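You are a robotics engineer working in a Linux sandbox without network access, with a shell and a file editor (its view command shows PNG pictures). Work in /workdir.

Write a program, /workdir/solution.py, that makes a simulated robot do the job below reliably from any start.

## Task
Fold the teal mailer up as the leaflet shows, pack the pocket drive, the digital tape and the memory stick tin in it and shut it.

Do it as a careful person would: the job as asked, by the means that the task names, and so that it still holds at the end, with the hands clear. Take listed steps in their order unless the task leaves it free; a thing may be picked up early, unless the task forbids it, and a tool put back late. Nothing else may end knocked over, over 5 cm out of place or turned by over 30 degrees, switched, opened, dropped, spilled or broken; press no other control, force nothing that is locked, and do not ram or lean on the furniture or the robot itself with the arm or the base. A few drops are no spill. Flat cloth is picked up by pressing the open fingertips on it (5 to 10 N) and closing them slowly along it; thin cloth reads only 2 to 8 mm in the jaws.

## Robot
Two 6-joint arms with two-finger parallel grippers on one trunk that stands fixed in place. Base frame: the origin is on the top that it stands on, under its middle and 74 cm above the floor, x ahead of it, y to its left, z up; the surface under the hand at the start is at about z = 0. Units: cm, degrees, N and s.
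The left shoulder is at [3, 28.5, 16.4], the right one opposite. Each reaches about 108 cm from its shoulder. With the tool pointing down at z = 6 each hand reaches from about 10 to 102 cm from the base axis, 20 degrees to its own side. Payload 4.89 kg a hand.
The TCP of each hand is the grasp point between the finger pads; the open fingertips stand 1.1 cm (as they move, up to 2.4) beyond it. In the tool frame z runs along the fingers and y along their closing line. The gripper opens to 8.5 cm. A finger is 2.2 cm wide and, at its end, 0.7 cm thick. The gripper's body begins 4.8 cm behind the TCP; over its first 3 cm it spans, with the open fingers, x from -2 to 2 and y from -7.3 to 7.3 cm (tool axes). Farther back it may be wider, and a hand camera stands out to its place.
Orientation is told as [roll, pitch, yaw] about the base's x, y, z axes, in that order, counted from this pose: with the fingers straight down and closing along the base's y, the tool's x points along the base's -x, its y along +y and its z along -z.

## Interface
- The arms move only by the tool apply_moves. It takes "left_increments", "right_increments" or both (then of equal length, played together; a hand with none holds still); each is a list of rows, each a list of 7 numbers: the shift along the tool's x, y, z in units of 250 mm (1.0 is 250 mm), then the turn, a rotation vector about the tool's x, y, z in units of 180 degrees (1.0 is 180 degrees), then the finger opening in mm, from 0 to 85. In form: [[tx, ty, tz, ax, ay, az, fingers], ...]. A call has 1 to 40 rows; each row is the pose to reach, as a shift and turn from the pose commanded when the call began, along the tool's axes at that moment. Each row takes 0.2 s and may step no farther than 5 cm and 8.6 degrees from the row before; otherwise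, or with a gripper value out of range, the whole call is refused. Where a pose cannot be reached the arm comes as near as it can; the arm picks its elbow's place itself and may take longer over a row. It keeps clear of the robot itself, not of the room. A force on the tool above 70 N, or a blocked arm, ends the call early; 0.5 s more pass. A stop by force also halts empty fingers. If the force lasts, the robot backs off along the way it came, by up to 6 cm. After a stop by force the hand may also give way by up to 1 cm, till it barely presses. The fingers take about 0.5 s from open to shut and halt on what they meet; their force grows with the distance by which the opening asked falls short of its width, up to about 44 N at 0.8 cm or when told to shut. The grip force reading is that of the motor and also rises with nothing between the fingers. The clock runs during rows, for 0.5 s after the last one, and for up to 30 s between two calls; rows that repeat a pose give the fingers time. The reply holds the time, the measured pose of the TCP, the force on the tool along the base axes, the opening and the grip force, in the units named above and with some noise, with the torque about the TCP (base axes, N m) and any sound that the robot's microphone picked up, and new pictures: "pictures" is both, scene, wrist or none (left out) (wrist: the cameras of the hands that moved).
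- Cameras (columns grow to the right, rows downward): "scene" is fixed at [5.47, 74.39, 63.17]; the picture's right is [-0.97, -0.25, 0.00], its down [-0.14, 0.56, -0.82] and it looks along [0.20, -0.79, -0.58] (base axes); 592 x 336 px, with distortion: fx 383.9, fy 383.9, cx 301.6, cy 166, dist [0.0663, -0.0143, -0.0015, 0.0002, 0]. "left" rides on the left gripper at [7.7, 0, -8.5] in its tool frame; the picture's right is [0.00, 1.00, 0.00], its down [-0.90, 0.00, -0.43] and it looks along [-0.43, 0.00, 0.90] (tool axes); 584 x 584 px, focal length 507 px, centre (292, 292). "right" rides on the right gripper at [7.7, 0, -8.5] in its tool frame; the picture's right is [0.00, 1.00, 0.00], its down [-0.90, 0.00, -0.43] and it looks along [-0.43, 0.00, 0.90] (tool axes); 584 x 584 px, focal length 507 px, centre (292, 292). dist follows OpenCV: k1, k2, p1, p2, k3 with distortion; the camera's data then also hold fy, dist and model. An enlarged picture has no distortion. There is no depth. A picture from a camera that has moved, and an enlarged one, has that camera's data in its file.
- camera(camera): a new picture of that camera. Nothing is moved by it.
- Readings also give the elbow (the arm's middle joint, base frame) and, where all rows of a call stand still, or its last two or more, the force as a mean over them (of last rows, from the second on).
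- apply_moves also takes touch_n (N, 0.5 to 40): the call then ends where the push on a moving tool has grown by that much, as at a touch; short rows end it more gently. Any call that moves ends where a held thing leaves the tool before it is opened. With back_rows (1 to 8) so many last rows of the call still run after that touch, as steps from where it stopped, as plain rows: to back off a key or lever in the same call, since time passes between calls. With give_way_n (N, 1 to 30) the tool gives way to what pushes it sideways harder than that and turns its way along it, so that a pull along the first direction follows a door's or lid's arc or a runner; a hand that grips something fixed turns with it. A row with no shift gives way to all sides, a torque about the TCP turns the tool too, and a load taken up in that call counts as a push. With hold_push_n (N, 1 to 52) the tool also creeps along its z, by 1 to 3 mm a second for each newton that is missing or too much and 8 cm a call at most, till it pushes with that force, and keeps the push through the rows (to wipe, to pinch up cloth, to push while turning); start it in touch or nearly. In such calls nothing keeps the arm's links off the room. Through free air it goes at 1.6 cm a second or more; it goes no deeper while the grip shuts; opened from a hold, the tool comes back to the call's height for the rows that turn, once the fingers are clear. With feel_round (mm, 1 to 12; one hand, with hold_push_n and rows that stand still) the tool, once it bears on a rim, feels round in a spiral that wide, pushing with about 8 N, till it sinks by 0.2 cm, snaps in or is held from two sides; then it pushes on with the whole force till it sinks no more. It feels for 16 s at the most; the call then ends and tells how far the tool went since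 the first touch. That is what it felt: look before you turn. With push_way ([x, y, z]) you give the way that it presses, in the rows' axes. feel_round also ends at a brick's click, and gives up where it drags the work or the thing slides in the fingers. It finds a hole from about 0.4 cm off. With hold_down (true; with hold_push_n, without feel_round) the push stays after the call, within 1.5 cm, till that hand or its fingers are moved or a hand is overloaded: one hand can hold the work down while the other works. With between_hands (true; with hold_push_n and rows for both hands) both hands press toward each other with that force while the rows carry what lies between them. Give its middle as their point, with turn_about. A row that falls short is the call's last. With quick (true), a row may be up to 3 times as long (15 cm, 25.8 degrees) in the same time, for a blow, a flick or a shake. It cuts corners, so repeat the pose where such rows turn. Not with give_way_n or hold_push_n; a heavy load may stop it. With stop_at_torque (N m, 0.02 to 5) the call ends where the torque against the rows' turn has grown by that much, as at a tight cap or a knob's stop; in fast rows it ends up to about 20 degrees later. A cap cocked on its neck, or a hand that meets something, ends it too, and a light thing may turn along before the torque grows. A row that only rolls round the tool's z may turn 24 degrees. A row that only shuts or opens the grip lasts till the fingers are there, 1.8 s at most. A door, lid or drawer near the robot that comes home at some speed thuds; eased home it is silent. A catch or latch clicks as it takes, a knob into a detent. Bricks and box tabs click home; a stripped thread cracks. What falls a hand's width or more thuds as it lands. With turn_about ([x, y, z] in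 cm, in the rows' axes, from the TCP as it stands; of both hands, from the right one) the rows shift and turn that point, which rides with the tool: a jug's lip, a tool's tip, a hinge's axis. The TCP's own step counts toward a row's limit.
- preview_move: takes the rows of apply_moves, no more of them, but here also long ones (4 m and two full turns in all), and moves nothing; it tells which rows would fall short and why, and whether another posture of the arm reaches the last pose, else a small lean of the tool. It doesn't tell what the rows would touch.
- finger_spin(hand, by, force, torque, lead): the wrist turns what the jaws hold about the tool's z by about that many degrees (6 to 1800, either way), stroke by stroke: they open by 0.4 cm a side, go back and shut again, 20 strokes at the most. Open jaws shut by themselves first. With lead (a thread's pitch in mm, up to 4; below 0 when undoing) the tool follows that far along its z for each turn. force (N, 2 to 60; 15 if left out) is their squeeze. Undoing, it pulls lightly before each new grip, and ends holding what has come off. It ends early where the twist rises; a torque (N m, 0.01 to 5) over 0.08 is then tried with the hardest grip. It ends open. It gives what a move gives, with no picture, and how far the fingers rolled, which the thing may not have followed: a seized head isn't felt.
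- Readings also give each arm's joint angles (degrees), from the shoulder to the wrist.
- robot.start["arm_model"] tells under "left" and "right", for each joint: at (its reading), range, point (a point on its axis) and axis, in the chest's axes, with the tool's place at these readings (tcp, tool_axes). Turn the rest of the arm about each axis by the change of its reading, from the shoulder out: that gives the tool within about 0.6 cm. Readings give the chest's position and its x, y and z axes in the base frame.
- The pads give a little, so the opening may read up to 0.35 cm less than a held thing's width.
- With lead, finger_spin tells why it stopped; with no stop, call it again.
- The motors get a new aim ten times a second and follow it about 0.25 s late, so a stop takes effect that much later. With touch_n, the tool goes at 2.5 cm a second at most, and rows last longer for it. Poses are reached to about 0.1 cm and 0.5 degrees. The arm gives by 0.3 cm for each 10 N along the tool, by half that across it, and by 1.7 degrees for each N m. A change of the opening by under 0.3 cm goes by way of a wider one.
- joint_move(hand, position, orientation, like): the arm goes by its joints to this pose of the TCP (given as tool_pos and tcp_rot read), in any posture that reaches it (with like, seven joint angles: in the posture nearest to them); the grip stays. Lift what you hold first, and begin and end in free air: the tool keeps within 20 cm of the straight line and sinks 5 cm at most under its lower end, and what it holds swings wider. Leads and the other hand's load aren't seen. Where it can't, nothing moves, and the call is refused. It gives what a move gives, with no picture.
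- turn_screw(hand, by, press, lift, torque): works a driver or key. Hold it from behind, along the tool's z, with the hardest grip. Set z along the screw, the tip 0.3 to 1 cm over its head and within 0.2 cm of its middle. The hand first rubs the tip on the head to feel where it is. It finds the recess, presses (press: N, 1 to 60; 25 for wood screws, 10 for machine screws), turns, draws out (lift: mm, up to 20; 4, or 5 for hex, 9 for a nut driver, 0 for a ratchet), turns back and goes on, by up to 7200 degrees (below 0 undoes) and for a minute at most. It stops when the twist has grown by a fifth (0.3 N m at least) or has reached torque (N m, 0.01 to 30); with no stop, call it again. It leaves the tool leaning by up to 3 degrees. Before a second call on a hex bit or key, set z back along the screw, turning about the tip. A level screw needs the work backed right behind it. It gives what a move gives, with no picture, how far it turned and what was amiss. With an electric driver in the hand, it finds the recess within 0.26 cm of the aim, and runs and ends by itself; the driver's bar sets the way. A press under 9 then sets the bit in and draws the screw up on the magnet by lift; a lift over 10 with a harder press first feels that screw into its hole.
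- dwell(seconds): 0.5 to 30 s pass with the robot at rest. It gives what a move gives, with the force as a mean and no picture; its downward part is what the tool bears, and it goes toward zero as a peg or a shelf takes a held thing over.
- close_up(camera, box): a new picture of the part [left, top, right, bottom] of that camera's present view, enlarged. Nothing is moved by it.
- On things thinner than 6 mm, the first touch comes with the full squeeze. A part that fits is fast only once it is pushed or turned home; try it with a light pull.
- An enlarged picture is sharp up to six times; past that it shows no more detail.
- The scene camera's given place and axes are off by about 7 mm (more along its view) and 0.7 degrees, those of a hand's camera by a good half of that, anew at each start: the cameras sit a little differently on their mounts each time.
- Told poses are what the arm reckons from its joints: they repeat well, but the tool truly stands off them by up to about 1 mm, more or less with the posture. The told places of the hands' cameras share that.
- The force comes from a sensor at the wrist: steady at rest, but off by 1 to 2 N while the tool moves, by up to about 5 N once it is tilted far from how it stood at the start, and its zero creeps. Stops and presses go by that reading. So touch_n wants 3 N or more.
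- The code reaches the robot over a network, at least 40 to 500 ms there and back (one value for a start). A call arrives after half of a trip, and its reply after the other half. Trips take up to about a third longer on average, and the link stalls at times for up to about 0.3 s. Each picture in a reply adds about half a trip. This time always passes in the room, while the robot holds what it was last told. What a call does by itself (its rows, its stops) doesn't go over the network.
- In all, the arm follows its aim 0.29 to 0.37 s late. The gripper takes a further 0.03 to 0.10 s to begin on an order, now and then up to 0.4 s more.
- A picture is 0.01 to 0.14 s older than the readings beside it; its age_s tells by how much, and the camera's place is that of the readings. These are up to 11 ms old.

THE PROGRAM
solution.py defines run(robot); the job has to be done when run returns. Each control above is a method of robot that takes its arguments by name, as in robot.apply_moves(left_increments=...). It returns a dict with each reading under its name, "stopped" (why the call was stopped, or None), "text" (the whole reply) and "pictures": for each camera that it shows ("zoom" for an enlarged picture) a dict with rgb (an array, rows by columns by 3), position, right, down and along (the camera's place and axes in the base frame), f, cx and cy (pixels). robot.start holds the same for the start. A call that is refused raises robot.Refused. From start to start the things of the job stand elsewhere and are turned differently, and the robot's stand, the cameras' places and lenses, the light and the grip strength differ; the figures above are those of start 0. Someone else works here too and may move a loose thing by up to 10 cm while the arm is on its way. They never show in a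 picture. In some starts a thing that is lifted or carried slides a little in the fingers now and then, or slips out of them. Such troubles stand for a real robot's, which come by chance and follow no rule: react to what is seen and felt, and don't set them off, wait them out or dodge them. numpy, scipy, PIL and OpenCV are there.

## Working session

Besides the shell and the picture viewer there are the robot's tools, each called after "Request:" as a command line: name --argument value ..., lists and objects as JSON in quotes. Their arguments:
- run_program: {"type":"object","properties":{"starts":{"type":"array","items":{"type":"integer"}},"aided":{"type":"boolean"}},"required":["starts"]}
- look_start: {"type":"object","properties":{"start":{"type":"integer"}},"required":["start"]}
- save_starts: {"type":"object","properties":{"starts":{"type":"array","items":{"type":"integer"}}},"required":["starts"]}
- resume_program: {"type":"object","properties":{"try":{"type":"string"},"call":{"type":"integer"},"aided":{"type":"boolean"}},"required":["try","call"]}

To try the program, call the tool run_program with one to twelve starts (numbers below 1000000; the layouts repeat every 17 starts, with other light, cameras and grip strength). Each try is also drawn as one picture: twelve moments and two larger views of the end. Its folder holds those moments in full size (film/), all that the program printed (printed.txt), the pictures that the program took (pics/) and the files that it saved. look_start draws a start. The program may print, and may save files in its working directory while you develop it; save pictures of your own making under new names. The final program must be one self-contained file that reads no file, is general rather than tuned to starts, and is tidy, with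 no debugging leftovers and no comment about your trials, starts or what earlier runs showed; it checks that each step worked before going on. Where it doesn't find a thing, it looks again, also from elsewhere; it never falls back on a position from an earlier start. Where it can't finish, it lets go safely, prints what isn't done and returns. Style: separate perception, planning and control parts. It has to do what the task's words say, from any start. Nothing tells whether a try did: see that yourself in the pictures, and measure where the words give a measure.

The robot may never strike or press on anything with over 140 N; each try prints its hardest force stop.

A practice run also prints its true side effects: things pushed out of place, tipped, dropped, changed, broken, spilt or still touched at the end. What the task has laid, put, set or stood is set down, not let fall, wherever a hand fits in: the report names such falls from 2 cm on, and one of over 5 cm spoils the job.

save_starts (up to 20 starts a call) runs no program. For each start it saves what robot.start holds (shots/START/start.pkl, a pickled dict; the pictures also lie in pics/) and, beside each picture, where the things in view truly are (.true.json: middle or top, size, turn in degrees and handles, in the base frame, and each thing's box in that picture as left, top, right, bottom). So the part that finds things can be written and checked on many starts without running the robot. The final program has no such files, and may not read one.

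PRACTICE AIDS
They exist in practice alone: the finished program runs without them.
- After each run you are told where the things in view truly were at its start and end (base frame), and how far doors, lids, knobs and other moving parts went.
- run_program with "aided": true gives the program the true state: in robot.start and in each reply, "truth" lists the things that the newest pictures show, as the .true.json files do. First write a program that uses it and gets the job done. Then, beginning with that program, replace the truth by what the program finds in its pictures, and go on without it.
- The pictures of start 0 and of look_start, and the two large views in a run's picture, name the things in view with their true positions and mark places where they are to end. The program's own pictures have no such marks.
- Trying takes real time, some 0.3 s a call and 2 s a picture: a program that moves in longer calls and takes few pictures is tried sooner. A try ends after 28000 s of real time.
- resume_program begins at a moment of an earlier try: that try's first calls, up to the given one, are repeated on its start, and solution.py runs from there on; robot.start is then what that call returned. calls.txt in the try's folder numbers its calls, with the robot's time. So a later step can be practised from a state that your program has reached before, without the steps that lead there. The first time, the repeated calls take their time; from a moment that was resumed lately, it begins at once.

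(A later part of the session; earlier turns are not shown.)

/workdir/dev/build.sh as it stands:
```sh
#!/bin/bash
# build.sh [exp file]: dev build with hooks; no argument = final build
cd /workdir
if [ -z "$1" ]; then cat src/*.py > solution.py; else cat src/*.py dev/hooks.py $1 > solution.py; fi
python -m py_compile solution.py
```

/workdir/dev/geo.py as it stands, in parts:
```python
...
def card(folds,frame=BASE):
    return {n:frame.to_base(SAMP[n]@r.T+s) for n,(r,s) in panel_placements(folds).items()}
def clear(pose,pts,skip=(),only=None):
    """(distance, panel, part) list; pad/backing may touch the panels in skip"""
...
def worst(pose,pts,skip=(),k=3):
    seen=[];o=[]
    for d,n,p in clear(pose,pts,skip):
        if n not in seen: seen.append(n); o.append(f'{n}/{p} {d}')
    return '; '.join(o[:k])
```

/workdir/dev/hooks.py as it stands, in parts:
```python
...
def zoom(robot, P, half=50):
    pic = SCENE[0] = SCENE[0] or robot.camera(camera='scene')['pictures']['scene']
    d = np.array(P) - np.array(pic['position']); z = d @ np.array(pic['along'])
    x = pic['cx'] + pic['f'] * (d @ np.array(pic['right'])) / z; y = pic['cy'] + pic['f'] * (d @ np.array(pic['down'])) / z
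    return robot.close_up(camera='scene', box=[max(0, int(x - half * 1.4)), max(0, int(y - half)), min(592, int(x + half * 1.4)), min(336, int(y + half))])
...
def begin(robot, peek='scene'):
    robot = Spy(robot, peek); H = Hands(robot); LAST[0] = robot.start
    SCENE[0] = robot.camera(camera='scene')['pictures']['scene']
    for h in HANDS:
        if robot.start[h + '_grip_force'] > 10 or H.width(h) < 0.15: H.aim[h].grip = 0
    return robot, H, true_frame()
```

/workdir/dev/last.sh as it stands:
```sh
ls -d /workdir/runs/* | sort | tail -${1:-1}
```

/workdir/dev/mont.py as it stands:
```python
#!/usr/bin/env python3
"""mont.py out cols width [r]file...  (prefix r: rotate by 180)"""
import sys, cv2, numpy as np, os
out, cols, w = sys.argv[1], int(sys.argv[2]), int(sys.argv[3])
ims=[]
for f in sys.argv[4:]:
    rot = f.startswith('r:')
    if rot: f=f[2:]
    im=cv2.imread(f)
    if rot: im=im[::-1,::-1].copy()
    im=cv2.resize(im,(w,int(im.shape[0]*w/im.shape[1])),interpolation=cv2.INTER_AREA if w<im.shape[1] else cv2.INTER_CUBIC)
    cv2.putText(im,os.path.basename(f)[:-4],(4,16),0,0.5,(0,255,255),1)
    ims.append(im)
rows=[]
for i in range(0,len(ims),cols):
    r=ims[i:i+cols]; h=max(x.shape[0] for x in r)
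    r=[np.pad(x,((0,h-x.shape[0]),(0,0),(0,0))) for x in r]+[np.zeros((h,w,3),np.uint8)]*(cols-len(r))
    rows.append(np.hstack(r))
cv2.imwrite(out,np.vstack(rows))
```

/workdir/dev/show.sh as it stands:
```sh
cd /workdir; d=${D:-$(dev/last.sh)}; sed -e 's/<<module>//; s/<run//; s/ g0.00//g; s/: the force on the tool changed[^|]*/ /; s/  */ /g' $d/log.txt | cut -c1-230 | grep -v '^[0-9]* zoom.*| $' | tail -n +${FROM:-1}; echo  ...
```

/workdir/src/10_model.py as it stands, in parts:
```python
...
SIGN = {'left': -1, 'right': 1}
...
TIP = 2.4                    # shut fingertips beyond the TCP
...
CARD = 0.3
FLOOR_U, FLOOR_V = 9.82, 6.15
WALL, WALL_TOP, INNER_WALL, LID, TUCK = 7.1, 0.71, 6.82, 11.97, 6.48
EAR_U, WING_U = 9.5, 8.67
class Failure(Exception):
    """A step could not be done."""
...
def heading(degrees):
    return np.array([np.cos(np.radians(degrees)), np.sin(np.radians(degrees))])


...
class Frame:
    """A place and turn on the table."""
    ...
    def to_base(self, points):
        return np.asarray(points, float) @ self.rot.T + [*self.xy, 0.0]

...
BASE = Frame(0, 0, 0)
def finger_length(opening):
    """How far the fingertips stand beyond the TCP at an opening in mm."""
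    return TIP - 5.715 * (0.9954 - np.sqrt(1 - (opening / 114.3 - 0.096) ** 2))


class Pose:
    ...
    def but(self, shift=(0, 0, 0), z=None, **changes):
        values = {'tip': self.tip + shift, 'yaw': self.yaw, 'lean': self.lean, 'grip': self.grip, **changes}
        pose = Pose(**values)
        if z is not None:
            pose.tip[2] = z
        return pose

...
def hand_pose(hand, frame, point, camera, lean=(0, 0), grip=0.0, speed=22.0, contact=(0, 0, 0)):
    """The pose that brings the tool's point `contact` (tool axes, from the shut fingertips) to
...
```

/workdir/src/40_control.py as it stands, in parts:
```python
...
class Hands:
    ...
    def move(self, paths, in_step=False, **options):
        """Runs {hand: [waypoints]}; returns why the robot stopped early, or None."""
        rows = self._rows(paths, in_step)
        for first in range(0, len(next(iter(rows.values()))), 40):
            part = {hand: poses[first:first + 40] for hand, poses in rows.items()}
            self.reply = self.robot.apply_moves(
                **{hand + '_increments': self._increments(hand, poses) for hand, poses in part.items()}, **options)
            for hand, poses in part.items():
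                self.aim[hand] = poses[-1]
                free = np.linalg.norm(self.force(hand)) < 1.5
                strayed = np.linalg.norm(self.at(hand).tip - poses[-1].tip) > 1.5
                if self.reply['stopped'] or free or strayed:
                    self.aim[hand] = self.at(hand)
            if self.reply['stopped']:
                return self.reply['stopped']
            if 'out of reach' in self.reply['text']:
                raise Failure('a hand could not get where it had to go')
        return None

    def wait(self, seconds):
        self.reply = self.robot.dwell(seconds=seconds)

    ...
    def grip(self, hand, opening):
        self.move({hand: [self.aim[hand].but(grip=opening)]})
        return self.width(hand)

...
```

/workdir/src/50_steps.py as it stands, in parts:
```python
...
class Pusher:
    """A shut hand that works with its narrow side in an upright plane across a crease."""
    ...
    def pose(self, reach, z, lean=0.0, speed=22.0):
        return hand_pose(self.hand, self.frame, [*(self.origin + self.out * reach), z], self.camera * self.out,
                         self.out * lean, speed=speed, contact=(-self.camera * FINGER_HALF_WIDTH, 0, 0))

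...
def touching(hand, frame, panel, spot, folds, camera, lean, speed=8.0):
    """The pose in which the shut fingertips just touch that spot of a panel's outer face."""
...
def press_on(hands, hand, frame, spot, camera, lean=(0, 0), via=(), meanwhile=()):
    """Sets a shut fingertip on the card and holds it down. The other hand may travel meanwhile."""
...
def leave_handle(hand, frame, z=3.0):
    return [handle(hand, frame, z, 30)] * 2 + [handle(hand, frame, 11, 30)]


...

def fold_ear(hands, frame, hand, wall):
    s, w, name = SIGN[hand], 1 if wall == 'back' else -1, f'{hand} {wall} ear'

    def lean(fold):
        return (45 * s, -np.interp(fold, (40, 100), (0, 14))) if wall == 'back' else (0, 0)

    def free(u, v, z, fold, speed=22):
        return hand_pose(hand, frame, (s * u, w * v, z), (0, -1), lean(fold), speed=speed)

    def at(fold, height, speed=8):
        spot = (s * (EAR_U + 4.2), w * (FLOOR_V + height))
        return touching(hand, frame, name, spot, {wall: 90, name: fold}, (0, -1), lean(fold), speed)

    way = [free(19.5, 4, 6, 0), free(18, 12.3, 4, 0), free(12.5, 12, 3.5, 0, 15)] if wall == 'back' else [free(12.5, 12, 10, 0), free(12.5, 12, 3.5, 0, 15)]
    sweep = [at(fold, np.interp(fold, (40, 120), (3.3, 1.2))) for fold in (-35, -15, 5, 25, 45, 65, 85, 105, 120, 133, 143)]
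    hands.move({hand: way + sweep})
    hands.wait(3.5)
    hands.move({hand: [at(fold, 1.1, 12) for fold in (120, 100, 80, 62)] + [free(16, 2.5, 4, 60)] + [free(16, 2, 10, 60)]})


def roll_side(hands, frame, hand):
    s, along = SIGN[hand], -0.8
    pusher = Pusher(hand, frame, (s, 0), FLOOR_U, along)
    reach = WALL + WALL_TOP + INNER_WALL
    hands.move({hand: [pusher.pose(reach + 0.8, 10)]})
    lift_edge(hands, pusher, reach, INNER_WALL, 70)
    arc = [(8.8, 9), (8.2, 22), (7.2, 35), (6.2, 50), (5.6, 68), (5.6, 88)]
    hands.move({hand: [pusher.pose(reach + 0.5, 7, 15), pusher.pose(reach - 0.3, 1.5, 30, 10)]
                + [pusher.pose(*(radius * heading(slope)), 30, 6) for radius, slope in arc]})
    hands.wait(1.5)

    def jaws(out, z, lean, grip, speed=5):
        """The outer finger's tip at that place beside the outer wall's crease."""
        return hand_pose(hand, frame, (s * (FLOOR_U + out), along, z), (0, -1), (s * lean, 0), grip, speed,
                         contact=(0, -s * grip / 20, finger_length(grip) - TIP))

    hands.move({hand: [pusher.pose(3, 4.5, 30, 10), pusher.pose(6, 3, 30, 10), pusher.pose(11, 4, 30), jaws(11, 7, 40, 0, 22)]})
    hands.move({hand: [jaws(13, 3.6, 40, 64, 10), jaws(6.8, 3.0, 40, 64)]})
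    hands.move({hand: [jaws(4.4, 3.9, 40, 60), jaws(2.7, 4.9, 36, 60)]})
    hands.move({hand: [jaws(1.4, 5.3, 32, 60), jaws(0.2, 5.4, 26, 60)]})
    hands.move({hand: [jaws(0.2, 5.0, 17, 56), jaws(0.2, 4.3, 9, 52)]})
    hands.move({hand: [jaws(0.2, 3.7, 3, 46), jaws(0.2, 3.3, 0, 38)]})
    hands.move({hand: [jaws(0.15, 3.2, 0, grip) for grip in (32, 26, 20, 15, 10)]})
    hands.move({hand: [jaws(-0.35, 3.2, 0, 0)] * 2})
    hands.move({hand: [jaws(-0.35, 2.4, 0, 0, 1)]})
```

```bash
cd /workdir && python - <<'E'
import re
s=open('src/50_steps.py').read()
a=s.index('def fold_ear'); b=s.index('def roll_side')
s=s[:a]+'''def ear_paths(hand, frame, wall):
    """The way in, which bends an ear well past square, and the way out. At the back wall the
    hand leans outward and forward, to pass the lid's wing."""
    s, w, name = SIGN[hand], 1 if wall == 'back' else -1, f'{hand} {wall} ear'
    camera = (0.87 * s, -0.5)

    def lean(fold):
        if wall == 'front':
            return 0, 0
        return s * np.interp(fold, (0, 40, 90, 145), (43, 37, 30, 35)), -np.interp(fold, (0, 60, 145), (0, 12, 18))

    def free(u, v, z, fold, speed=22):
        return hand_pose(hand, frame, (s * u, w * v, z), camera, lean(fold), speed=speed)

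    def at(fold, height, speed=8):
        spot = (s * (EAR_U + 4.4), w * (FLOOR_V + height))
        return touching(hand, frame, name, spot, {wall: 90, name: fold}, camera, lean(fold), speed)

    approach = [free(19.5, 4, 7, 0), free(18, 12.3, 4, 0)] if wall == 'back' else [free(13.4, 12, 10, 0)]
    sweep = [at(fold, np.interp(fold, (40, 120), (2.6, 1.2))) for fold in (0, 20, 40, 60, 80, 100, 120, 134, 146)]
    leave = [at(fold, 1.2, 12) for fold in (120, 100, 80, 62)] + [free(16, 4, 3, 60), free(18, 3, 9, 60)]
    return approach + [free(13.4, 12, 2.6, 0, 15)] + sweep, leave


def fold_ear(hands, frame, hand, wall):
    bend, leave = ear_paths(hand, frame, wall)
    hands.move({hand: bend})
    hands.wait(3.5)
    hands.move({hand: leave})


'''+s[b:]
open('src/50_steps.py','w').write(s)
s=open('src/40_control.py').read()
s=s.replace('''            if self.reply['stopped']:
                return self.reply['stopped']
''','''            if 'passed its limit' in (self.reply['stopped'] or ''):
                raise Failure('a hand met something hard')
            if self.reply['stopped']:
                return self.reply['stopped']
''')
open('src/40_control.py','w').write(s)
E
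cat > tmp/t.py <<'E'
import sys; sys.path.insert(0,'dev')
from geo import *
for wall in ('back','front'):
  name=f'right {wall} ear'
  bend,leave=ear_paths('right',BASE,wall)
  ang=[-25]*(len(bend)-9)+[0,20,40,60,80,100,120,134,146]+[120,100,85,85,85,85]
  for b in (80,92):
    print(wall,b)
    for p,a in zip(bend+leave,ang):
        pts=card({'back':b,'front':90,'right front ear':-20,'right back ear':85,name:a})
        print(a,p.tip,worst(p,pts,(name,),2))
E
python tmp/t.py
```

```text
back 80
-25 [19.5  4.   7. ] right inner/pad 5.84; right top/pad 6.45
-25 [18.  12.3  4. ] right wing/links 5.01; right back ear/links 5.85
-25 [13.4 12.   2.6] right back ear/links 1.52; right wing/links 1.53
0 [13.9   7.41  2.75] right back ear/links 1.01; right outer/pad 1.91
20 [13.98  5.61  2.75] right back ear/links 0.97; right outer/pad 1.66
40 [13.42  3.98  2.75] right back ear/links 0.9; right outer/pad 1.69
60 [12.66  2.9   2.4 ] right back ear/links 0.83; right outer/pad 1.41
80 [11.49  2.03  2.05] right outer/pad 1.11; right back ear/links 1.16
100 [9.93 1.61 1.7 ] right outer/pad 0.78; right front ear/links 0.94
120 [8.2  1.82 1.35] right front ear/links 0.17; floor/pad 0.42
134 [7.28 2.18 1.35] front/links 0.02; right front ear/links 0.04
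146 [6.53 2.69 1.35] front/links 0.13; right front ear/links 0.28
120 [8.2  1.82 1.35] right front ear/links 0.17; floor/pad 0.42
100 [9.93 1.61 1.35] right outer/pad 0.44; floor/pad 0.69
85 [11.49  2.03  1.35] right outer/pad 0.43; right back ear/links 1.57
85 [12.56  2.8   1.35] right outer/pad 0.36; floor/pad 2.39
85 [16.  4.  3.] right outer/pad 2.0; right top/pad 2.0
85 [18.  3.  9.] right wing/pad 5.59; right inner/pad 7.99
back 92
-25 [19.5  4.   7. ] right inner/pad 5.84; right wing/links 5.95
-25 [18.  12.3  4. ] right wing/links 5.77; right back ear/links 5.82
-25 [13.4 12.   2.6] right back ear/links 1.44; right wing/links 1.94
0 [13.9   7.41  2.75] right back ear/links 1.13; right outer/pad 1.91
20 [13.98  5.61  2.75] right back ear/links 1.3; right outer/pad 1.66
40 [13.42  3.98  2.75] right back ear/links 1.43; right wing/backbox 1.43
60 [12.66  2.9   2.4 ] right wing/backbox 1.31; right back ear/links 1.4
80 [11.49  2.03  2.05] right outer/pad 1.11; right back ear/links 1.35
100 [9.93 1.61 1.7 ] right outer/pad 0.78; right front ear/links 0.94
120 [8.2  1.82 1.35] right front ear/links 0.17; floor/pad 0.42
134 [7.28 2.18 1.35] front/links 0.02; right front ear/links 0.04
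146 [6.53 2.69 1.35] front/links 0.13; right front ear/links 0.28
120 [8.2  1.82 1.35] right front ear/links 0.17; floor/pad 0.42
100 [9.93 1.61 1.35] right outer/pad 0.44; floor/pad 0.69
85 [11.49  2.03  1.35] right outer/pad 0.43; right back ear/links 1.56
85 [12.56  2.8   1.35] right outer/pad 0.36; right wing/backbox 1.36
85 [16.  4.  3.] right outer/pad 2.0; right top/pad 2.0
85 [18.  3.  9.] right wing/pad 4.24; right inner/pad 7.99
front 80
-25 [ 13.4 -12.   10. ] front/pad 6.23; right front ear/links 7.25
-25 [ 13.4 -12.    2.6] right front ear/links 0.9; front/links 4.52
0 [13.9  -7.41  2.75] right front ear/links -0.27; front/links 2.34
20 [14.12 -5.97  2.75] right front ear/links 0.01; front/links 2.08
40 [13.77 -4.4   2.75] right front ear/links -0.35; front/links 1.33
60 [12.78 -2.97  2.4 ] right front ear/links -0.52; front/links 0.59
80 [11.65 -2.06  2.05] right front ear/links -0.79; front/links 0.55
100 [10.13 -1.57  1.7 ] right front ear/links -0.81; right back ear/links 0.14
120 [ 8.39 -1.71  1.35] right front ear/links -0.69; front/links -0.09
134 [ 7.22 -2.23  1.35] right front ear/links -0.72; front/links -0.37
146 [ 6.34 -2.96  1.35] front/links -0.83; right front ear/links -0.71
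120 [ 8.39 -1.71  1.35] right front ear/links -0.69; front/links -0.09
100 [10.13 -1.57  1.35] right front ear/links -0.82; front/links 0.0
85 [11.65 -2.06  1.35] right front ear/links -0.79; front/links 0.11
85 [12.69 -2.86  1.35] right front ear/links -0.18; front/links -0.03
85 [16. -4.  3.] right outer/pad 2.7; right top/pad 2.7
85 [18. -3.  9.] right wing/links 7.67; front/backing 7.8
front 92
-25 [ 13.4 -12.   10. ] front/pad 6.23; right front ear/links 7.25
-25 [ 13.4 -12.    2.6] right front ear/links 0.9; front/links 4.52
0 [13.9  -7.41  2.75] right front ear/links -0.27; front/links 2.34
20 [14.12 -5.97  2.75] right front ear/links 0.01; front/links 2.08
40 [13.77 -4.4   2.75] right front ear/links -0.35; front/links 1.33
60 [12.78 -2.97  2.4 ] right front ear/links -0.52; front/links 0.59
80 [11.65 -2.06  2.05] right front ear/links -0.79; front/links 0.55
100 [10.13 -1.57  1.7 ] right front ear/links -0.81; right back ear/links 0.05
120 [ 8.39 -1.71  1.35] right front ear/links -0.69; front/links -0.09
134 [ 7.22 -2.23  1.35] right front ear/links -0.72; front/links -0.37
146 [ 6.34 -2.96  1.35] front/links -0.83; right front ear/links -0.71
120 [ 8.39 -1.71  1.35] right front ear/links -0.69; front/links -0.09
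100 [10.13 -1.57  1.35] right front ear/links -0.82; right back ear/links -0.17
85 [11.65 -2.06  1.35] right front ear/links -0.79; front/links 0.11
85 [12.69 -2.86  1.35] right front ear/links -0.18; front/links -0.03
85 [16. -4.  3.] right outer/pad 2.7; right top/pad 2.7
85 [18. -3.  9.] right wing/body 4.99; lid/backbox 6.97
```

```bash
cd /workdir && cat > tmp/t.py <<'E'
import sys; sys.path.insert(0,'dev')
from geo import *
for wall,w in (('back',1),('front',-1)):
  name=f'right {wall} ear'
  for a in (60,100,125,146):
    sets=[{n:P for n,P in card({'back':b,'front':f,'right front ear':-20,'right back ear':85,name:a}).items() if n in('right wing','lid','back','front','right front ear','right back ear')} for b,f in ((82,90),(90,84))]
    for h in (1.4,2.2):
      res=[]
      for lu in ((20,28,36) if w>0 else (0,10,20)):
        for lv in ((-20,-14,-8) if w>0 else (0,6)):
          for cam in (-120,-105,-90,-75,-60,-45,-30):
            p=touching('right',BASE,name,(EAR_U+4.4,w*(FLOOR_V+h)),{wall:90,name:a},heading(cam),(lu,lv))
            c=min(clear(p,pts,(name,))[0] for pts in sets)
            res.append((c[0],lu,lv,cam,c[1][-8:]))
      print(wall,a,h,' '.join('%.1f(%d %d c%d)'%r[:4] for r in sorted(res,reverse=True)[:9]))
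E
time python tmp/t.py
```

```text
back 60 1.4 0.8(36 -20 c-105) 0.8(36 -20 c-30) 0.8(36 -14 c-30) 0.7(36 -20 c-90) 0.7(36 -20 c-120) 0.7(36 -8 c-30) 0.7(36 -20 c-45) 0.7(36 -20 c-60) 0.7(36 -14 c-105)
back 60 2.2 1.3(36 -20 c-105) 1.3(36 -20 c-120) 1.2(36 -20 c-90) 1.2(36 -8 c-105) 1.2(36 -14 c-105) 1.2(36 -8 c-90) 1.2(36 -14 c-90) 1.2(36 -20 c-75) 1.2(36 -14 c-75)
back 100 1.4 1.7(36 -14 c-45) 1.6(36 -8 c-30) 1.6(36 -20 c-60) 1.5(36 -14 c-60) 1.4(36 -20 c-120) 1.3(36 -20 c-75) 1.3(36 -20 c-105) 1.3(36 -14 c-120) 1.2(36 -14 c-75)
back 100 2.2 1.9(36 -20 c-60) 1.8(36 -20 c-120) 1.8(36 -14 c-45) 1.8(36 -20 c-75) 1.7(36 -14 c-60) 1.6(36 -14 c-75) 1.6(36 -20 c-105) 1.6(36 -14 c-120) 1.6(36 -20 c-90)
back 125 1.4 1.4(36 -14 c-45) 1.3(28 -14 c-45) 1.2(28 -14 c-60) 1.2(28 -14 c-75) 1.1(36 -14 c-90) 1.1(36 -14 c-60) 1.1(36 -14 c-75) 1.0(36 -20 c-120) 1.0(20 -20 c-60)
back 125 2.2 1.7(36 -14 c-45) 1.4(36 -14 c-60) 1.4(28 -20 c-60) 1.4(36 -14 c-90) 1.4(28 -20 c-75) 1.4(28 -20 c-90) 1.4(28 -14 c-45) 1.3(28 -14 c-60) 1.3(36 -14 c-30)
back 146 1.4 1.0(36 -20 c-45) 0.9(36 -14 c-45) 0.9(28 -14 c-45) 0.8(36 -14 c-30) 0.8(36 -20 c-120) 0.7(28 -20 c-105) 0.7(20 -14 c-60) 0.7(20 -20 c-105) 0.7(28 -14 c-90)
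back 146 2.2 1.2(28 -20 c-105) 1.2(36 -20 c-45) 1.1(20 -20 c-90) 1.0(20 -20 c-105) 0.9(36 -20 c-120) 0.9(20 -20 c-75) 0.9(28 -14 c-45) 0.9(20 -20 c-60) 0.8(20 -20 c-45)
front 60 1.4 0.1(20 0 c-30) 0.0(20 0 c-45) -0.1(20 6 c-30) -0.2(20 6 c-75) -0.2(20 6 c-60) -0.2(20 6 c-45) -0.2(20 6 c-90) -0.2(20 0 c-75) -0.2(20 6 c-105)
front 60 2.2 0.5(20 6 c-75) 0.5(20 6 c-60) 0.4(20 6 c-45) 0.4(20 6 c-90) 0.4(20 6 c-105) 0.4(20 0 c-75) 0.4(20 0 c-60) 0.3(20 6 c-30) 0.3(20 0 c-45)
front 100 1.4 0.2(20 0 c-120) -0.0(20 6 c-105) -0.1(20 6 c-30) -0.1(20 6 c-45) -0.1(20 0 c-105) -0.2(20 6 c-60) -0.2(20 0 c-30) -0.2(10 6 c-120) -0.2(20 6 c-90)
front 100 2.2 0.5(20 6 c-105) 0.5(20 0 c-120) 0.4(20 6 c-45) 0.3(20 6 c-30) 0.3(20 0 c-105) 0.3(20 6 c-90) 0.2(20 6 c-60) 0.2(20 6 c-120) 0.1(20 6 c-75)
front 125 1.4 0.2(20 0 c-120) 0.1(20 0 c-105) -0.1(20 6 c-105) -0.1(20 6 c-90) -0.1(10 6 c-120) -0.2(10 6 c-105) -0.2(10 6 c-90) -0.2(20 6 c-120) -0.3(20 6 c-75)
front 125 2.2 0.2(20 0 c-120) 0.2(20 6 c-105) 0.2(10 6 c-120) 0.2(20 0 c-105) 0.1(20 0 c-90) 0.1(20 6 c-75) 0.1(20 6 c-120) 0.0(10 6 c-105) -0.0(20 6 c-90)
front 146 1.4 0.3(20 6 c-120) 0.2(20 6 c-105) 0.2(20 6 c-90) -0.1(20 0 c-105) -0.1(20 0 c-120) -0.1(10 6 c-120) -0.2(10 6 c-90) -0.2(10 6 c-105) -0.2(20 6 c-75)
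front 146 2.2 0.3(20 6 c-120) 0.3(20 6 c-105) 0.2(20 6 c-90) 0.1(20 6 c-75) 0.0(10 6 c-105) -0.0(10 6 c-120) -0.0(0 6 c-90) -0.1(0 6 c-105) -0.1(20 0 c-120)
real	0m8.241s
user	0m8.361s
sys	0m0.052s
```

```bash
cd /workdir && python - <<'E'
s=open('src/50_steps.py').read()
a=s.index('def ear_paths'); b=s.index('def fold_ear')
s=s[:a]+'''def ear_paths(hand, frame, wall):
    """The way in, which bends an ear well past square, and the way out. At the back wall the
    hand leans outward and forward, to pass the lid's wing."""
    s, w, name = SIGN[hand], 1 if wall == 'back' else -1, f'{hand} {wall} ear'

    def stance(fold):
        if wall == 'front':
            return (0, -1), np.array([20 * s, 6]) * np.interp(fold, (0, 60), (0, 1))
        part = np.interp(fold, (0, 70), (0, 1))
        return heading(-30 - 15 * part) * (s, 1), (s * (43 - 7 * part), -15 * part)

    def free(u, v, z, fold, speed=22):
        return hand_pose(hand, frame, (s * u, w * v, z), *stance(fold), speed=speed)

    def at(fold, speed=8):
        spot = (s * (EAR_U + 4.4), w * (FLOOR_V + 2.2))
        return touching(hand, frame, name, spot, {wall: 90, name: fold}, *stance(fold), speed)

    approach = [free(19.5, 4, 7, 0), free(18, 12.3, 4, 0)] if wall == 'back' else [free(13.4, 12, 10, 0)]
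    sweep = [at(fold) for fold in (0, 20, 40, 60, 80, 100, 120, 135, 148)]
    leave = [at(fold, 12) for fold in (120, 100, 80, 65)] + [free(16, 2.5, 3, 70), free(18, 2, 9, 70)]
    return approach + [free(13.4, 12, 2.6, 0, 15)] + sweep, leave


'''+s[b:]
open('src/50_steps.py','w').write(s)
E
cp dev/exp.py dev/exp_full.py; cat > dev/exp.py <<'E'
def run(robot):
    robot, H, F = begin(robot)
    F = Frame(37, -8, -90)
    fold_ear(H, F, 'left', 'back'); fold_ear(H, F, 'left', 'front')
    H.move({'right': leave_handle('right', F) + [hand_pose('right', F, (20, -2, 11), (0, -1), (20, 0))], 'left': [hand_pose('left', F, (-17, -2, 11), (-1, 0))]})
    press_on(H, 'left', F, (-6.5, -0.7), (-1, 0))
    fold_ear(H, F, 'right', 'back'); fold_ear(H, F, 'right', 'front')
    zoom(robot, F.to_base((0, 0, 5)), 60)
    roll_side(H, F, 'right')
    zoom(robot, F.to_base((5, 0, 5)), 45)
    H.move({'right': [H.aim['right'].but(grip=30)] * 2 + [H.aim['right'].but(grip=30, z=10), H.aim['right'].but((0, -15, 0), grip=30, z=12)]})
    zoom(robot, F.to_base((5, 0, 5)), 45)
E
dev/build.sh dev/exp.py
```

```text
(no output)
```

Request:
resume_program --try "020_start7" --call 39 --aided true

```text
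start 7: the program ran to its end; ended at 205 s after 36 calls; force stops 0; side effects: masters is still touched; picture: runs/021_start7/film.png
truly, at the start (base frame, cm): teal mailer middle [19.6, -12.7, 0.2], turned -78.0 degrees; pocket drive middle [7.8, 25.3, 1.3], turned -84.0 degrees; teal mailer inside top [20.0, -12.6, 0.3], turned -78.0 degrees; digital tape middle [16.4, 26.2, 1.3], turned -84.0 degrees; memory stick tin middle [24.7, 27.0, 1.4], turned -84.0 degrees; leaflet middle [62.0, -7.1, 13.3], turned -89.0 degrees; teal mailer tuck flap middle [47.3, -6.5, 0.2], turned to -0.0 degrees (shut 90.0, open 0.0); teal mailer left lid wing middle [35.9, 2.6, 0.2], turned to 0.0 degrees (shut 90.0, open 0.0); orange t-shirt middle [48.0, 38.9, 4.0], its own corners (two of the hem, then the upper outer ends) [[47.6, 30.8, 0.7], [45.7, 38.4, 0.6], [57.8, 40.5, 0.6], [40.7, 32.8, 0.8]], the middle of its top edge [53.3, 48.1, 0.7], 17% lying open; teal mailer lid middle [38.4, -8.5, 0.2], turned to -0.0 degrees (shut 90.0, open 0.0); shirt basket middle [49.0, 38.0, 3.0], turned -90.0 degrees; teal mailer left back ear middle [26.3, 1.4, 0.2], turned to 0.0 degrees (shut 90.0, open 0.0); teal mailer right lid wing middle [40.8, -19.6, 0.2], turned to 0.0 degrees (shut 90.0, open 0.0); teal mailer back wall middle [29.1, -10.6, 0.2], turned to -0.0 degrees (shut 90.0, open 0.0); teal mailer right back ear middle [31.6, -22.6, 0.2], turned to 0.0 degrees (shut 90.0, open 0.0); teal mailer left outer wall middle [16.7, 0.4, 0.2], turned to 0.0 degrees (shut 90.0, open 0.0)
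truly, at the end (base frame, cm): teal mailer middle [37.2, -7.7, 0.2], turned -90.0 degrees; pocket drive middle [7.8, 25.3, 1.3], turned -84.0 degrees; teal mailer inside top [37.6, -7.7, 0.3], turned -90.0 degrees; digital tape middle [16.4, 26.2, 1.3], turned -84.0 degrees; memory stick tin middle [24.7, 27.0, 1.4], turned -84.0 degrees; teal mailer left front ear middle [33.7, 2.1, 3.7], turned to 83.7 degrees (shut 90.0, open 0.0); teal mailer left back ear middle [41.2, 2.2, 3.9], turned to 79.8 degrees (shut 90.0, open 0.0); teal mailer left outer wall middle [37.3, 5.7, 0.2], turned to 0.1 degrees (shut 90.0, open 0.0); teal mailer front wall middle [30.9, -7.7, 3.7], turned to 87.4 degrees (shut 90.0, open 0.0); teal mailer back wall middle [43.9, -7.8, 3.7], turned to 82.0 degrees (shut 90.0, open 0.0); teal mailer left wall top middle [37.3, 9.5, 0.2], turned to -0.9 degrees (shut 90.0, open 0.0); teal mailer right inner wall middle [37.1, -26.2, 3.6], turned to 74.2 degrees (shut 90.0, open 0.0); teal mailer left lid wing middle [45.3, 3.6, 13.1], turned to 0.2 degrees (shut 90.0, open 0.0); teal mailer left inner wall middle [37.3, 13.4, 0.2], turned to 0.7 degrees (shut 90.0, open 0.0); teal mailer lid middle [45.2, -7.8, 13.1], turned to -0.4 degrees (shut 90.0, open 0.0); teal mailer right wall top middle [37.1, -25.0, 0.3], turned to 0.4 degrees (shut 90.0, open 0.0)
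truly, parts that move: teal mailer tuck flap turns from 90 (shut) to 0 (open) degrees: -0 at the start, -0 to 67.2 on the way, 29.5 at the end; teal mailer left lid wing turns from 90 (shut) to 0 (open) degrees: 0 at the start, 0 to 0.2 on the way, 0.2 at the end; teal mailer lid turns from 90 (shut) to 0 (open) degrees: -0 at the start, -2.6 to 12.6 on the way, -0.4 at the end; teal mailer left back ear turns from 90 (shut) to 0 (open) degrees: 0 at the start, -44.5 to 141.1 on the way, 79.8 at the end; teal mailer right lid wing turns from 90 (shut) to 0 (open) degrees: 0 at the start, 0 to 0.1 on the way, 0.1 at the end; teal mailer back wall turns from 90 (shut) to 0 (open) degrees: -0 at the start, -0 to 152.7 on the way, 82 at the end; teal mailer right back ear turns from 90 (shut) to 0 (open) degrees: 0 at the start, -44.5 to 144.7 on the way, 82.6 at the end; teal mailer left outer wall turns from 90 (shut) to 0 (open) degrees: 0 at the start, -0.1 to 3.1 on the way, 0.1 at the end
```

```bash
cd /workdir && dev/show.sh 3 450
```

```text
start M[37.0, -8.1, 0.2] y-90 t0 F=90 B=84 lfe=-24 rfe=-19 rbe=-19 drive[7.8, 25.3, 1.3] y-84 t0 tape[16.4, 26.2, 1.3] y-84 t0 tin[24.7, 27.0, 1.4] y-84 t0
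1 begin None | 
2 fold_ear 114.0 L(-6.6 2.5 2.44) f(0 -1 1) | M[37.1, -8.2, 0.2] y-91 t0 B=86 lbe=141
3 wait<fold_ear 118.1 | B=83
4 fold_ear 120.2 L(-18.1 2.0 8.97) f(0 -1 0) | M[37.0, -8.1, 0.2] y-90 t0 B=81 lbe=80
5 fold_ear 126.1 L(-6.6 -2.7 2.41) f(-1 0 0) | lfe=147
6 wait<fold_ear 130.2 | 
7 fold_ear 132.3 L(-18.1 -2.1 8.94) f(0 1 0) | lfe=84
8 run 136.2 L(-17.0 -1.9 11.02) f(1 0 0) R(19.9 -2.0 11.02) f(0 0 0) | 
9 press_on 138.4 L(-6.6 -0.7 0.66) f(0 0 1) | 
10 press_down<press_on 140.3 L(-6.6 -0.7 0.26) f(-5 -6 30) | 
11 fold_ear 146.6 lf(-4 -6 29) R(6.3 2.7 2.32) f(1 0 0) | B=84 rbe=145
12 wait<fold_ear 150.7 lf(-4 -5 29) | 
13 fold_ear 152.8 lf(-4 -4 29) R(17.9 1.9 8.98) f(0 0 -1) | M[37.1, -8.1, 0.2] y-90 t0 B=82 rbe=83
14 fold_ear 158.8 lf(-3 -4 29) R(6.3 -2.8 2.29) f(1 1 0) | M[37.1, -8.2, 0.2] y-90 t0 F=87 rfe=146
15 wait<fold_ear 162.9 lf(-3 -3 28) | 
16 fold_ear 165.1 lf(-3 -3 28) R(17.8 -2.1 9.02) f(-1 0 0) | F=84 rfe=84
18 roll_side 168.3 lf(-3 -3 29) R(26.1 -0.9 10.02) f(0 0 0) | 
19 lift_edge<roll_side 169.8 lf(-3 -4 28) R(26.2 -0.9 0.18) f(0 0 0) | 
20 feel<lift_edge 171.8 lf(-3 -3 29) R(26.2 -0.9 -0.01) f(0 0 1) stopped in row 7 (right hand) | 
21 feel<lift_edge 174.2 lf(-3 -3 29) R(25.6 -0.9 0.01) f(0 0 1) stopped in row 9 (right hand) | 
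22 lift_edge<roll_side 176.9 lf(-3 -3 29) R(20.4 -0.8 6.80) f(4 -2 10) | rt=4 ri=72
23 roll_side 181.6 lf(-9 -4 32) R(11.3 -1.0 5.04) f(0 0 0) | M[37.2, -7.7, 0.2] y-90 t0 ro=4 rt=9 ri=134
24 wait<roll_side 183.7 lf(-7 -1 29) | 
25 roll_side 188.0 lf(-6 -1 28) R(21.1 -1.0 6.97) f(0 1 -1) | ro=-0 rt=1 ri=74
26 roll_side 190.6 lf(-6 -1 28) R(14.1 -1.0 4.57) g6.47 f(1 1 0) | rt=3 ri=101
27 roll_side 192.3 lf(-7 -1 31) R(10.1 -1.0 6.25) g6.08 f(1 1 -1) | ro=5 rt=7 ri=129
28 roll_side 193.9 lf(-7 -2 31) R(7.4 -1.0 6.24) g6.08 f(0 0 0) | ro=1 ri=74
29 roll_side 195.4 lf(-6 -1 31) R(7.7 -1.0 4.36) g5.28 f(-1 0 0) | rt=0
30 roll_side 196.5 lf(-6 -1 31) R(8.4 -1.1 3.22) g3.80 f(1 0 1) | 
31 roll_side 198.3 lf(-6 -1 31) R(9.8 -1.0 3.18) g1.00 f(0 0 0) | 
32 roll_side 199.4 lf(-6 -1 31) R(9.7 -1.0 3.23) g0.33 f(-4 3 0) | rfe=88
33 roll_side 200.9 lf(-6 -1 31) R(9.7 -0.8 2.93) g0.33 f(-4 6 12) | F=87
35 run 204.4 lf(-6 -1 31) R(24.7 -1.0 12.01) g3.00 f(0 0 0) | 
/workdir/runs/021_start7
75 204.5 s close_up
```

View /workdir/tmp/m.png

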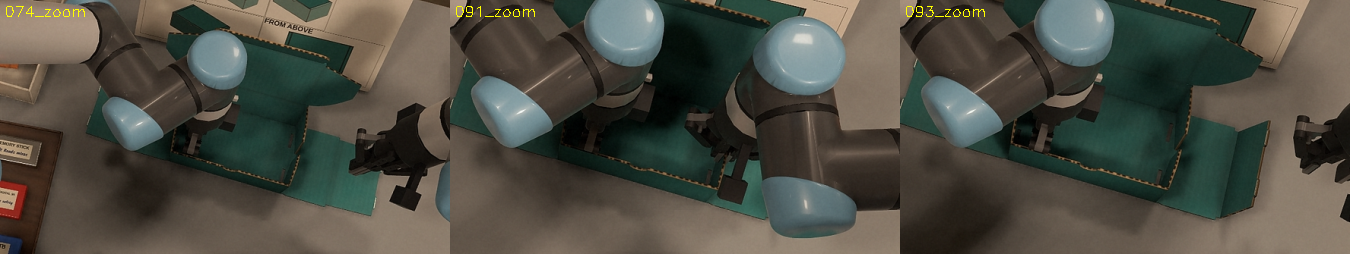

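```bash
cd /workdir && D=runs/018_start7 FROM=14 dev/show.sh 4 340
```

```text
13 ear 153.2 lf(-4 -4 29) R(17.0 -2.1 10.05) f(0 0 0) | M[37.1, -8.0, 0.2] y-90 t0 F=71 rfe=83
15 run 157.2 lf(-4 -4 29) R(26.4 -1.1 0.28) f(0 0 1) | 
16 feel<lift_edge 159.4 lf(-3 -3 29) R(26.4 -1.1 -0.01) f(0 0 1) stopped in row 8 (right hand) | 
17 feel<lift_edge 161.8 lf(-3 -3 29) R(25.8 -1.1 -0.01) f(0 0 0) stopped in row 9 (right hand) | 
18 lift_edge 164.5 lf(-4 -3 28) R(20.6 -1.1 6.76) f(5 -2 12) | rt=4 ri=71
lift True
19 run 166.3 lf(-4 -4 29) R(25.1 -1.1 1.04) f(0 0 0) | rt=0 ri=33
20 run 170.1 lf(-4 -3 29) R(10.7 -1.0 8.11) f(2 1 4) | ro=60 rt=13 ri=93
22 run 172.1 lf(-3 -3 29) R(9.3 -1.0 7.82) f(1 1 11) | rfe=96 rbe=102 ro=69 ri=95
24 wait 174.8 lf(-3 -3 29) rf(1 1 11) | rt=11
25 run 176.1 lf(-3 -3 29) R(8.7 -1.1 9.05) f(0 1 1) | rfe=83 rbe=83 ro=67 rt=7 ri=87
26 run 179.2 lf(-3 -3 29) R(7.8 -1.1 9.00) f(1 0 0) | ro=64 ri=91
28 run 181.0 lf(-3 -3 29) R(8.5 -1.1 7.36) g6.20 f(0 -1 3) | rbe=78 ro=42 rt=9 ri=106
29 run 183.4 lf(-3 -3 29) R(7.3 -1.1 4.73) g6.15 f(4 0 9) | M[37.1, -8.1, 0.2] y-90 t0 F=73 rfe=116 rbe=116 ro=60 ri=104
31 run 185.0 lf(-3 -3 29) R(8.4 -1.0 4.00) g5.25 f(7 -2 25) | M[37.1, -8.0, 0.2] y-90 t0 B=70 rfe=122 rbe=122 ro=63
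33 run 187.5 lf(-3 -3 28) R(9.5 -1.0 3.61) g5.28 f(3 0 17) | B=67 rfe=103 rbe=104 ro=55
34 run 193.7 lf(-3 -3 29) R(9.5 -1.0 3.60) g5.28 f(4 0 16) | 
runs/018_start7
85 193.8 s close_up
```

View /workdir/tmp/m.png

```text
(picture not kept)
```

```bash
cd /workdir && cat > dev/exp.py <<'E'
def run(robot):
    robot, H, F = begin(robot)
    F = Frame(37.1, -8.1, -90)
    hand = 'right'; s = 1; along = -0.8
    pusher = Pusher(hand, F, (s, 0), FLOOR_U, along)
    def jaws(folds, d, lean=0, grip=None, spare=None, speed=6):
        slopes = np.cumsum(folds)
        out, z = sum(l * heading(a) for l, a in zip((WALL, WALL_TOP, d, 0.8), (*slopes, slopes[-1] - 90))) + [0, CARD / 2]
        if grip is None: grip = 10 * (CARD / 2 + spare - out - 0.55)
        return hand_pose(hand, F, (s * (FLOOR_U + out), along, z), (0, -1), (s * lean, 0), grip, speed,
                         contact=(0, s * (grip / 20 + 0.55), finger_length(grip) - TIP - 0.55))
    H.move({hand: [pusher.pose(15.2, 7, 15), jaws((0, 0, 20), 9.5, 25, 0, speed=20), jaws((0, 0, 25), 6.5, 25, 0, speed=10)]})
    H.move({hand: [jaws((0, 0, 42), 5, 25, 0), jaws((3, 5, 56), 4.6, 25, 0)]})
    H.move({hand: [jaws((20, 8, 56), 4.6, 20, 0), jaws((40, 8, 56), 4.6, 14, 0)]})
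    H.move({hand: [jaws((o, 8, 56), 4.6, l, g) for o, l, g in ((50, 11, 10), (60, 8, 20), (70, 5, 30), (80, 2, 40), (88, 0, 48), (94, 0, 55))]})
    zoom(robot, F.to_base((8, 0, 5)), 45)
    H.move({hand: [jaws((92, 15, 75), 4.5, spare=1.3, speed=3)]})
    H.move({hand: [jaws((91, 25, 85), 4.4, spare=0.7, speed=3)]})
    zoom(robot, F.to_base((8, 0, 5)), 45)
    H.move({hand: [jaws((90, 33, 92), 4.3, spare=0.1, speed=3)]})
    H.move({hand: [jaws((90, 42, 98), 4.3, spare=0, speed=3)]})
    H.move({hand: [jaws((90, 55, 99), 4.3, spare=0, speed=3)]})
    H.move({hand: [jaws((90, 72, 95), 4.3, spare=0, speed=3)]})
    H.move({hand: [jaws((90, 90, 90), 4.3, spare=0, speed=3)]})
    H.grip(hand, 0)
    zoom(robot, F.to_base((8, 0, 5)), 45)
    H.move({'right': [H.aim['right'].but(grip=30)] * 2 + [H.aim['right'].but(grip=30, z=10), H.aim['right'].but((0, -15, 0), grip=30, z=12)]})
    zoom(robot, F.to_base((8, 0, 5)), 45)
E
dev/build.sh dev/exp.py
```

```text
(no output)
```

Request:
resume_program --try "021_start7" --call 61 --aided true

```text
start 7: the program ran to its end; ended at 202 s after 18 calls; force stops 0; side effects: masters is still touched; picture: runs/022_start7/film.png
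truly, at the start (base frame, cm): teal mailer middle [19.6, -12.7, 0.2], turned -78.0 degrees; pocket drive middle [7.8, 25.3, 1.3], turned -84.0 degrees; teal mailer inside top [20.0, -12.6, 0.3], turned -78.0 degrees; digital tape middle [16.4, 26.2, 1.3], turned -84.0 degrees; memory stick tin middle [24.7, 27.0, 1.4], turned -84.0 degrees; leaflet middle [62.0, -7.1, 13.3], turned -89.0 degrees; teal mailer tuck flap middle [47.3, -6.5, 0.2], turned to -0.0 degrees (shut 90.0, open 0.0); teal mailer left lid wing middle [35.9, 2.6, 0.2], turned to 0.0 degrees (shut 90.0, open 0.0); orange t-shirt middle [48.0, 38.9, 4.0], its own corners (two of the hem, then the upper outer ends) [[47.6, 30.8, 0.7], [45.7, 38.4, 0.6], [57.8, 40.5, 0.6], [40.7, 32.8, 0.8]], the middle of its top edge [53.3, 48.1, 0.7], 17% lying open; teal mailer lid middle [38.4, -8.5, 0.2], turned to -0.0 degrees (shut 90.0, open 0.0); shirt basket middle [49.0, 38.0, 3.0], turned -90.0 degrees; teal mailer left back ear middle [26.3, 1.4, 0.2], turned to 0.0 degrees (shut 90.0, open 0.0); teal mailer right lid wing middle [40.8, -19.6, 0.2], turned to 0.0 degrees (shut 90.0, open 0.0); teal mailer back wall middle [29.1, -10.6, 0.2], turned to -0.0 degrees (shut 90.0, open 0.0); teal mailer right back ear middle [31.6, -22.6, 0.2], turned to 0.0 degrees (shut 90.0, open 0.0); teal mailer left outer wall middle [16.7, 0.4, 0.2], turned to 0.0 degrees (shut 90.0, open 0.0)
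truly, at the end (base frame, cm): teal mailer middle [37.1, -8.2, 0.2], turned -90.0 degrees; pocket drive middle [7.8, 25.3, 1.3], turned -84.0 degrees; teal mailer inside top [37.5, -8.2, 0.3], turned -90.0 degrees; digital tape middle [16.4, 26.2, 1.3], turned -84.0 degrees; memory stick tin middle [24.7, 27.0, 1.4], turned -84.0 degrees; teal mailer left front ear middle [33.4, 1.6, 3.8], turned to 83.9 degrees (shut 90.0, open 0.0); teal mailer left outer wall middle [37.2, 5.2, 0.2], turned to 0.2 degrees (shut 90.0, open 0.0); teal mailer front wall middle [30.6, -8.2, 3.7], turned to 84.0 degrees (shut 90.0, open 0.0); teal mailer back wall middle [43.8, -8.2, 3.7], turned to 81.8 degrees (shut 90.0, open 0.0); teal mailer right wall top middle [37.0, -22.6, 6.0], turned to 27.4 degrees (shut 90.0, open 0.0); teal mailer right inner wall middle [37.1, -19.6, 8.0], turned to 72.4 degrees (shut 90.0, open 0.0); teal mailer left lid wing middle [45.3, 3.1, 13.1], turned to 0.2 degrees (shut 90.0, open 0.0); teal mailer left inner wall middle [37.3, 12.9, 0.2], turned to 0.8 degrees (shut 90.0, open 0.0); teal mailer lid middle [45.2, -8.2, 13.1], turned to -0.4 degrees (shut 90.0, open 0.0); teal mailer right lid wing middle [45.1, -19.6, 13.1], turned to 0.1 degrees (shut 90.0, open 0.0); teal mailer right front ear middle [33.3, -18.0, 3.8], turned to 83.9 degrees (shut 90.0, open 0.0)
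truly, parts that move: teal mailer tuck flap turns from 90 (shut) to 0 (open) degrees: -0 at the start, -0 to 29.5 on the way, 29.5 at the end; teal mailer left lid wing turns from 90 (shut) to 0 (open) degrees: 0 at the start, 0 to 0.2 on the way, 0.2 at the end; teal mailer lid turns from 90 (shut) to 0 (open) degrees: -0 at the start, -0.4 to 0.1 on the way, -0.4 at the end; teal mailer left back ear turns from 90 (shut) to 0 (open) degrees: 0 at the start, 0 to 141.1 on the way, 80.1 at the end; teal mailer right lid wing turns from 90 (shut) to 0 (open) degrees: 0 at the start, 0 to 0.1 on the way, 0.1 at the end; teal mailer back wall turns from 90 (shut) to 0 (open) degrees: -0 at the start, -0 to 85.9 on the way, 81.8 at the end; teal mailer right back ear turns from 90 (shut) to 0 (open) degrees: 0 at the start, -18.6 to 144.7 on the way, 82.7 at the end; teal mailer left outer wall turns from 90 (shut) to 0 (open) degrees: 0 at the start, 0 to 0.2 on the way, 0.2 at the end
```

```bash
cd /workdir && dev/show.sh 4 340
```

```text
start M[37.1, -8.2, 0.2] y-90 t0 F=84 B=82 rfe=84 rbe=83 rt=4 ri=72 drive[7.8, 25.3, 1.3] y-84 t0 tape[16.4, 26.2, 1.3] y-84 t0 tin[24.7, 27.0, 1.4] y-84 t0
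1 begin None | 
2 run 180.9 lf(-3 -3 28) R(23.8 -0.9 0.98) f(-1 1 0) | rt=1 ri=34
3 run 182.5 lf(-3 -3 29) R(20.6 -0.8 3.70) f(1 0 -1) | ro=5 rt=6 ri=53
4 run 184.6 lf(-3 -3 28) R(15.7 -0.7 9.19) f(1 0 -1) | ro=36 rt=8 ri=60
5 run 187.4 lf(-3 -3 28) R(8.4 -0.8 9.48) g5.55 f(0 0 1) | T=30 rfe=89 ro=86 ri=64
6 zoom None | lfe=84
7 run 189.0 lf(-4 -4 29) R(8.3 -0.8 7.57) g5.88 f(0 0 2) | rt=11 ri=83
8 run 190.3 lf(-3 -3 30) R(8.1 -0.8 6.17) g5.20 f(0 0 1) | ri=100
10 run 191.6 lf(-3 -3 30) R(7.9 -0.8 5.40) g4.08 f(0 0 2) | ro=90 ri=112
11 run 193.0 lf(-4 -3 30) R(8.2 -0.7 4.46) g3.55 f(0 -1 1) stopped in row 2 (right hand): the held thing left the tool; the commanded pose is now the measured one | ri=128
12 run 194.2 lf(-3 -3 30) R(8.5 -0.7 3.88) g2.88 f(2 1 8) | ri=132
13 run 196.2 lf(-3 -3 31) R(8.8 -0.8 2.97) g2.20 f(0 0 0) stopped in row 2 (right hand): the held thing left the tool; the commanded pose is now the measured one | ri=125
14 run 197.3 lf(-3 -3 31) R(9.3 -0.8 2.81) g1.32 f(1 0 9) | rt=51 ri=123
15 grip 198.5 lf(-3 -3 31) R(9.5 -0.8 2.70) g0.93 f(5 -1 8) | rt=57
17 run 201.5 lf(-3 -2 30) R(24.3 -0.8 11.97) g3.00 f(0 0 0) | rfe=84 rt=27 ri=72
/workdir/runs/022_start7
79 201.6 s close_up
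```

View /workdir/tmp/m.png

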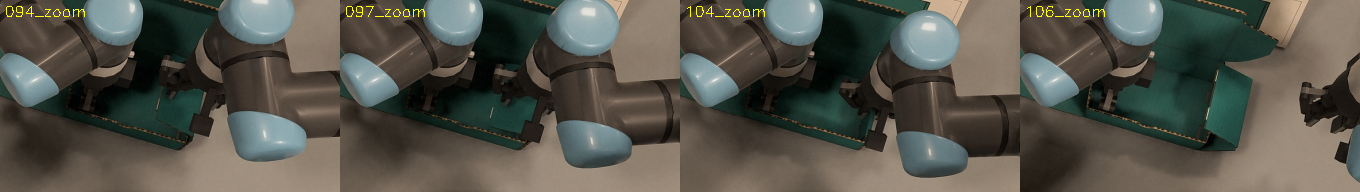

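```bash
cd /workdir && cp dev/exp.py dev/exp_roll.py; cat > dev/exp.py <<'E'
def run(robot):
    robot, H, F = begin(robot)
    F = Frame(37.1, -8.15, -90)
    hand = 'right'
    P = lambda z, lean, g=13, v=-0.8, speed=3: hand_pose(hand, F, (9.42, v, z), (0, -1), (0, -lean), g, speed)
    H.move({hand: [P(2.7, 0, 14)] * 2})
    H.move({hand: [P(2.3, 15, 14, 0)]})
    for z in (1.6, 1.2, 0.9, 0.6):
        H.move({hand: [P(z, 15, 14, 0, 0.6)]}, touch_n=25)
    robot.camera(camera='right')
    H.grip(hand, 9)
    zoom(robot, F.to_base((8, 0, 5)), 30)
E
dev/build.sh dev/exp.py
```

```text
(no output)
```

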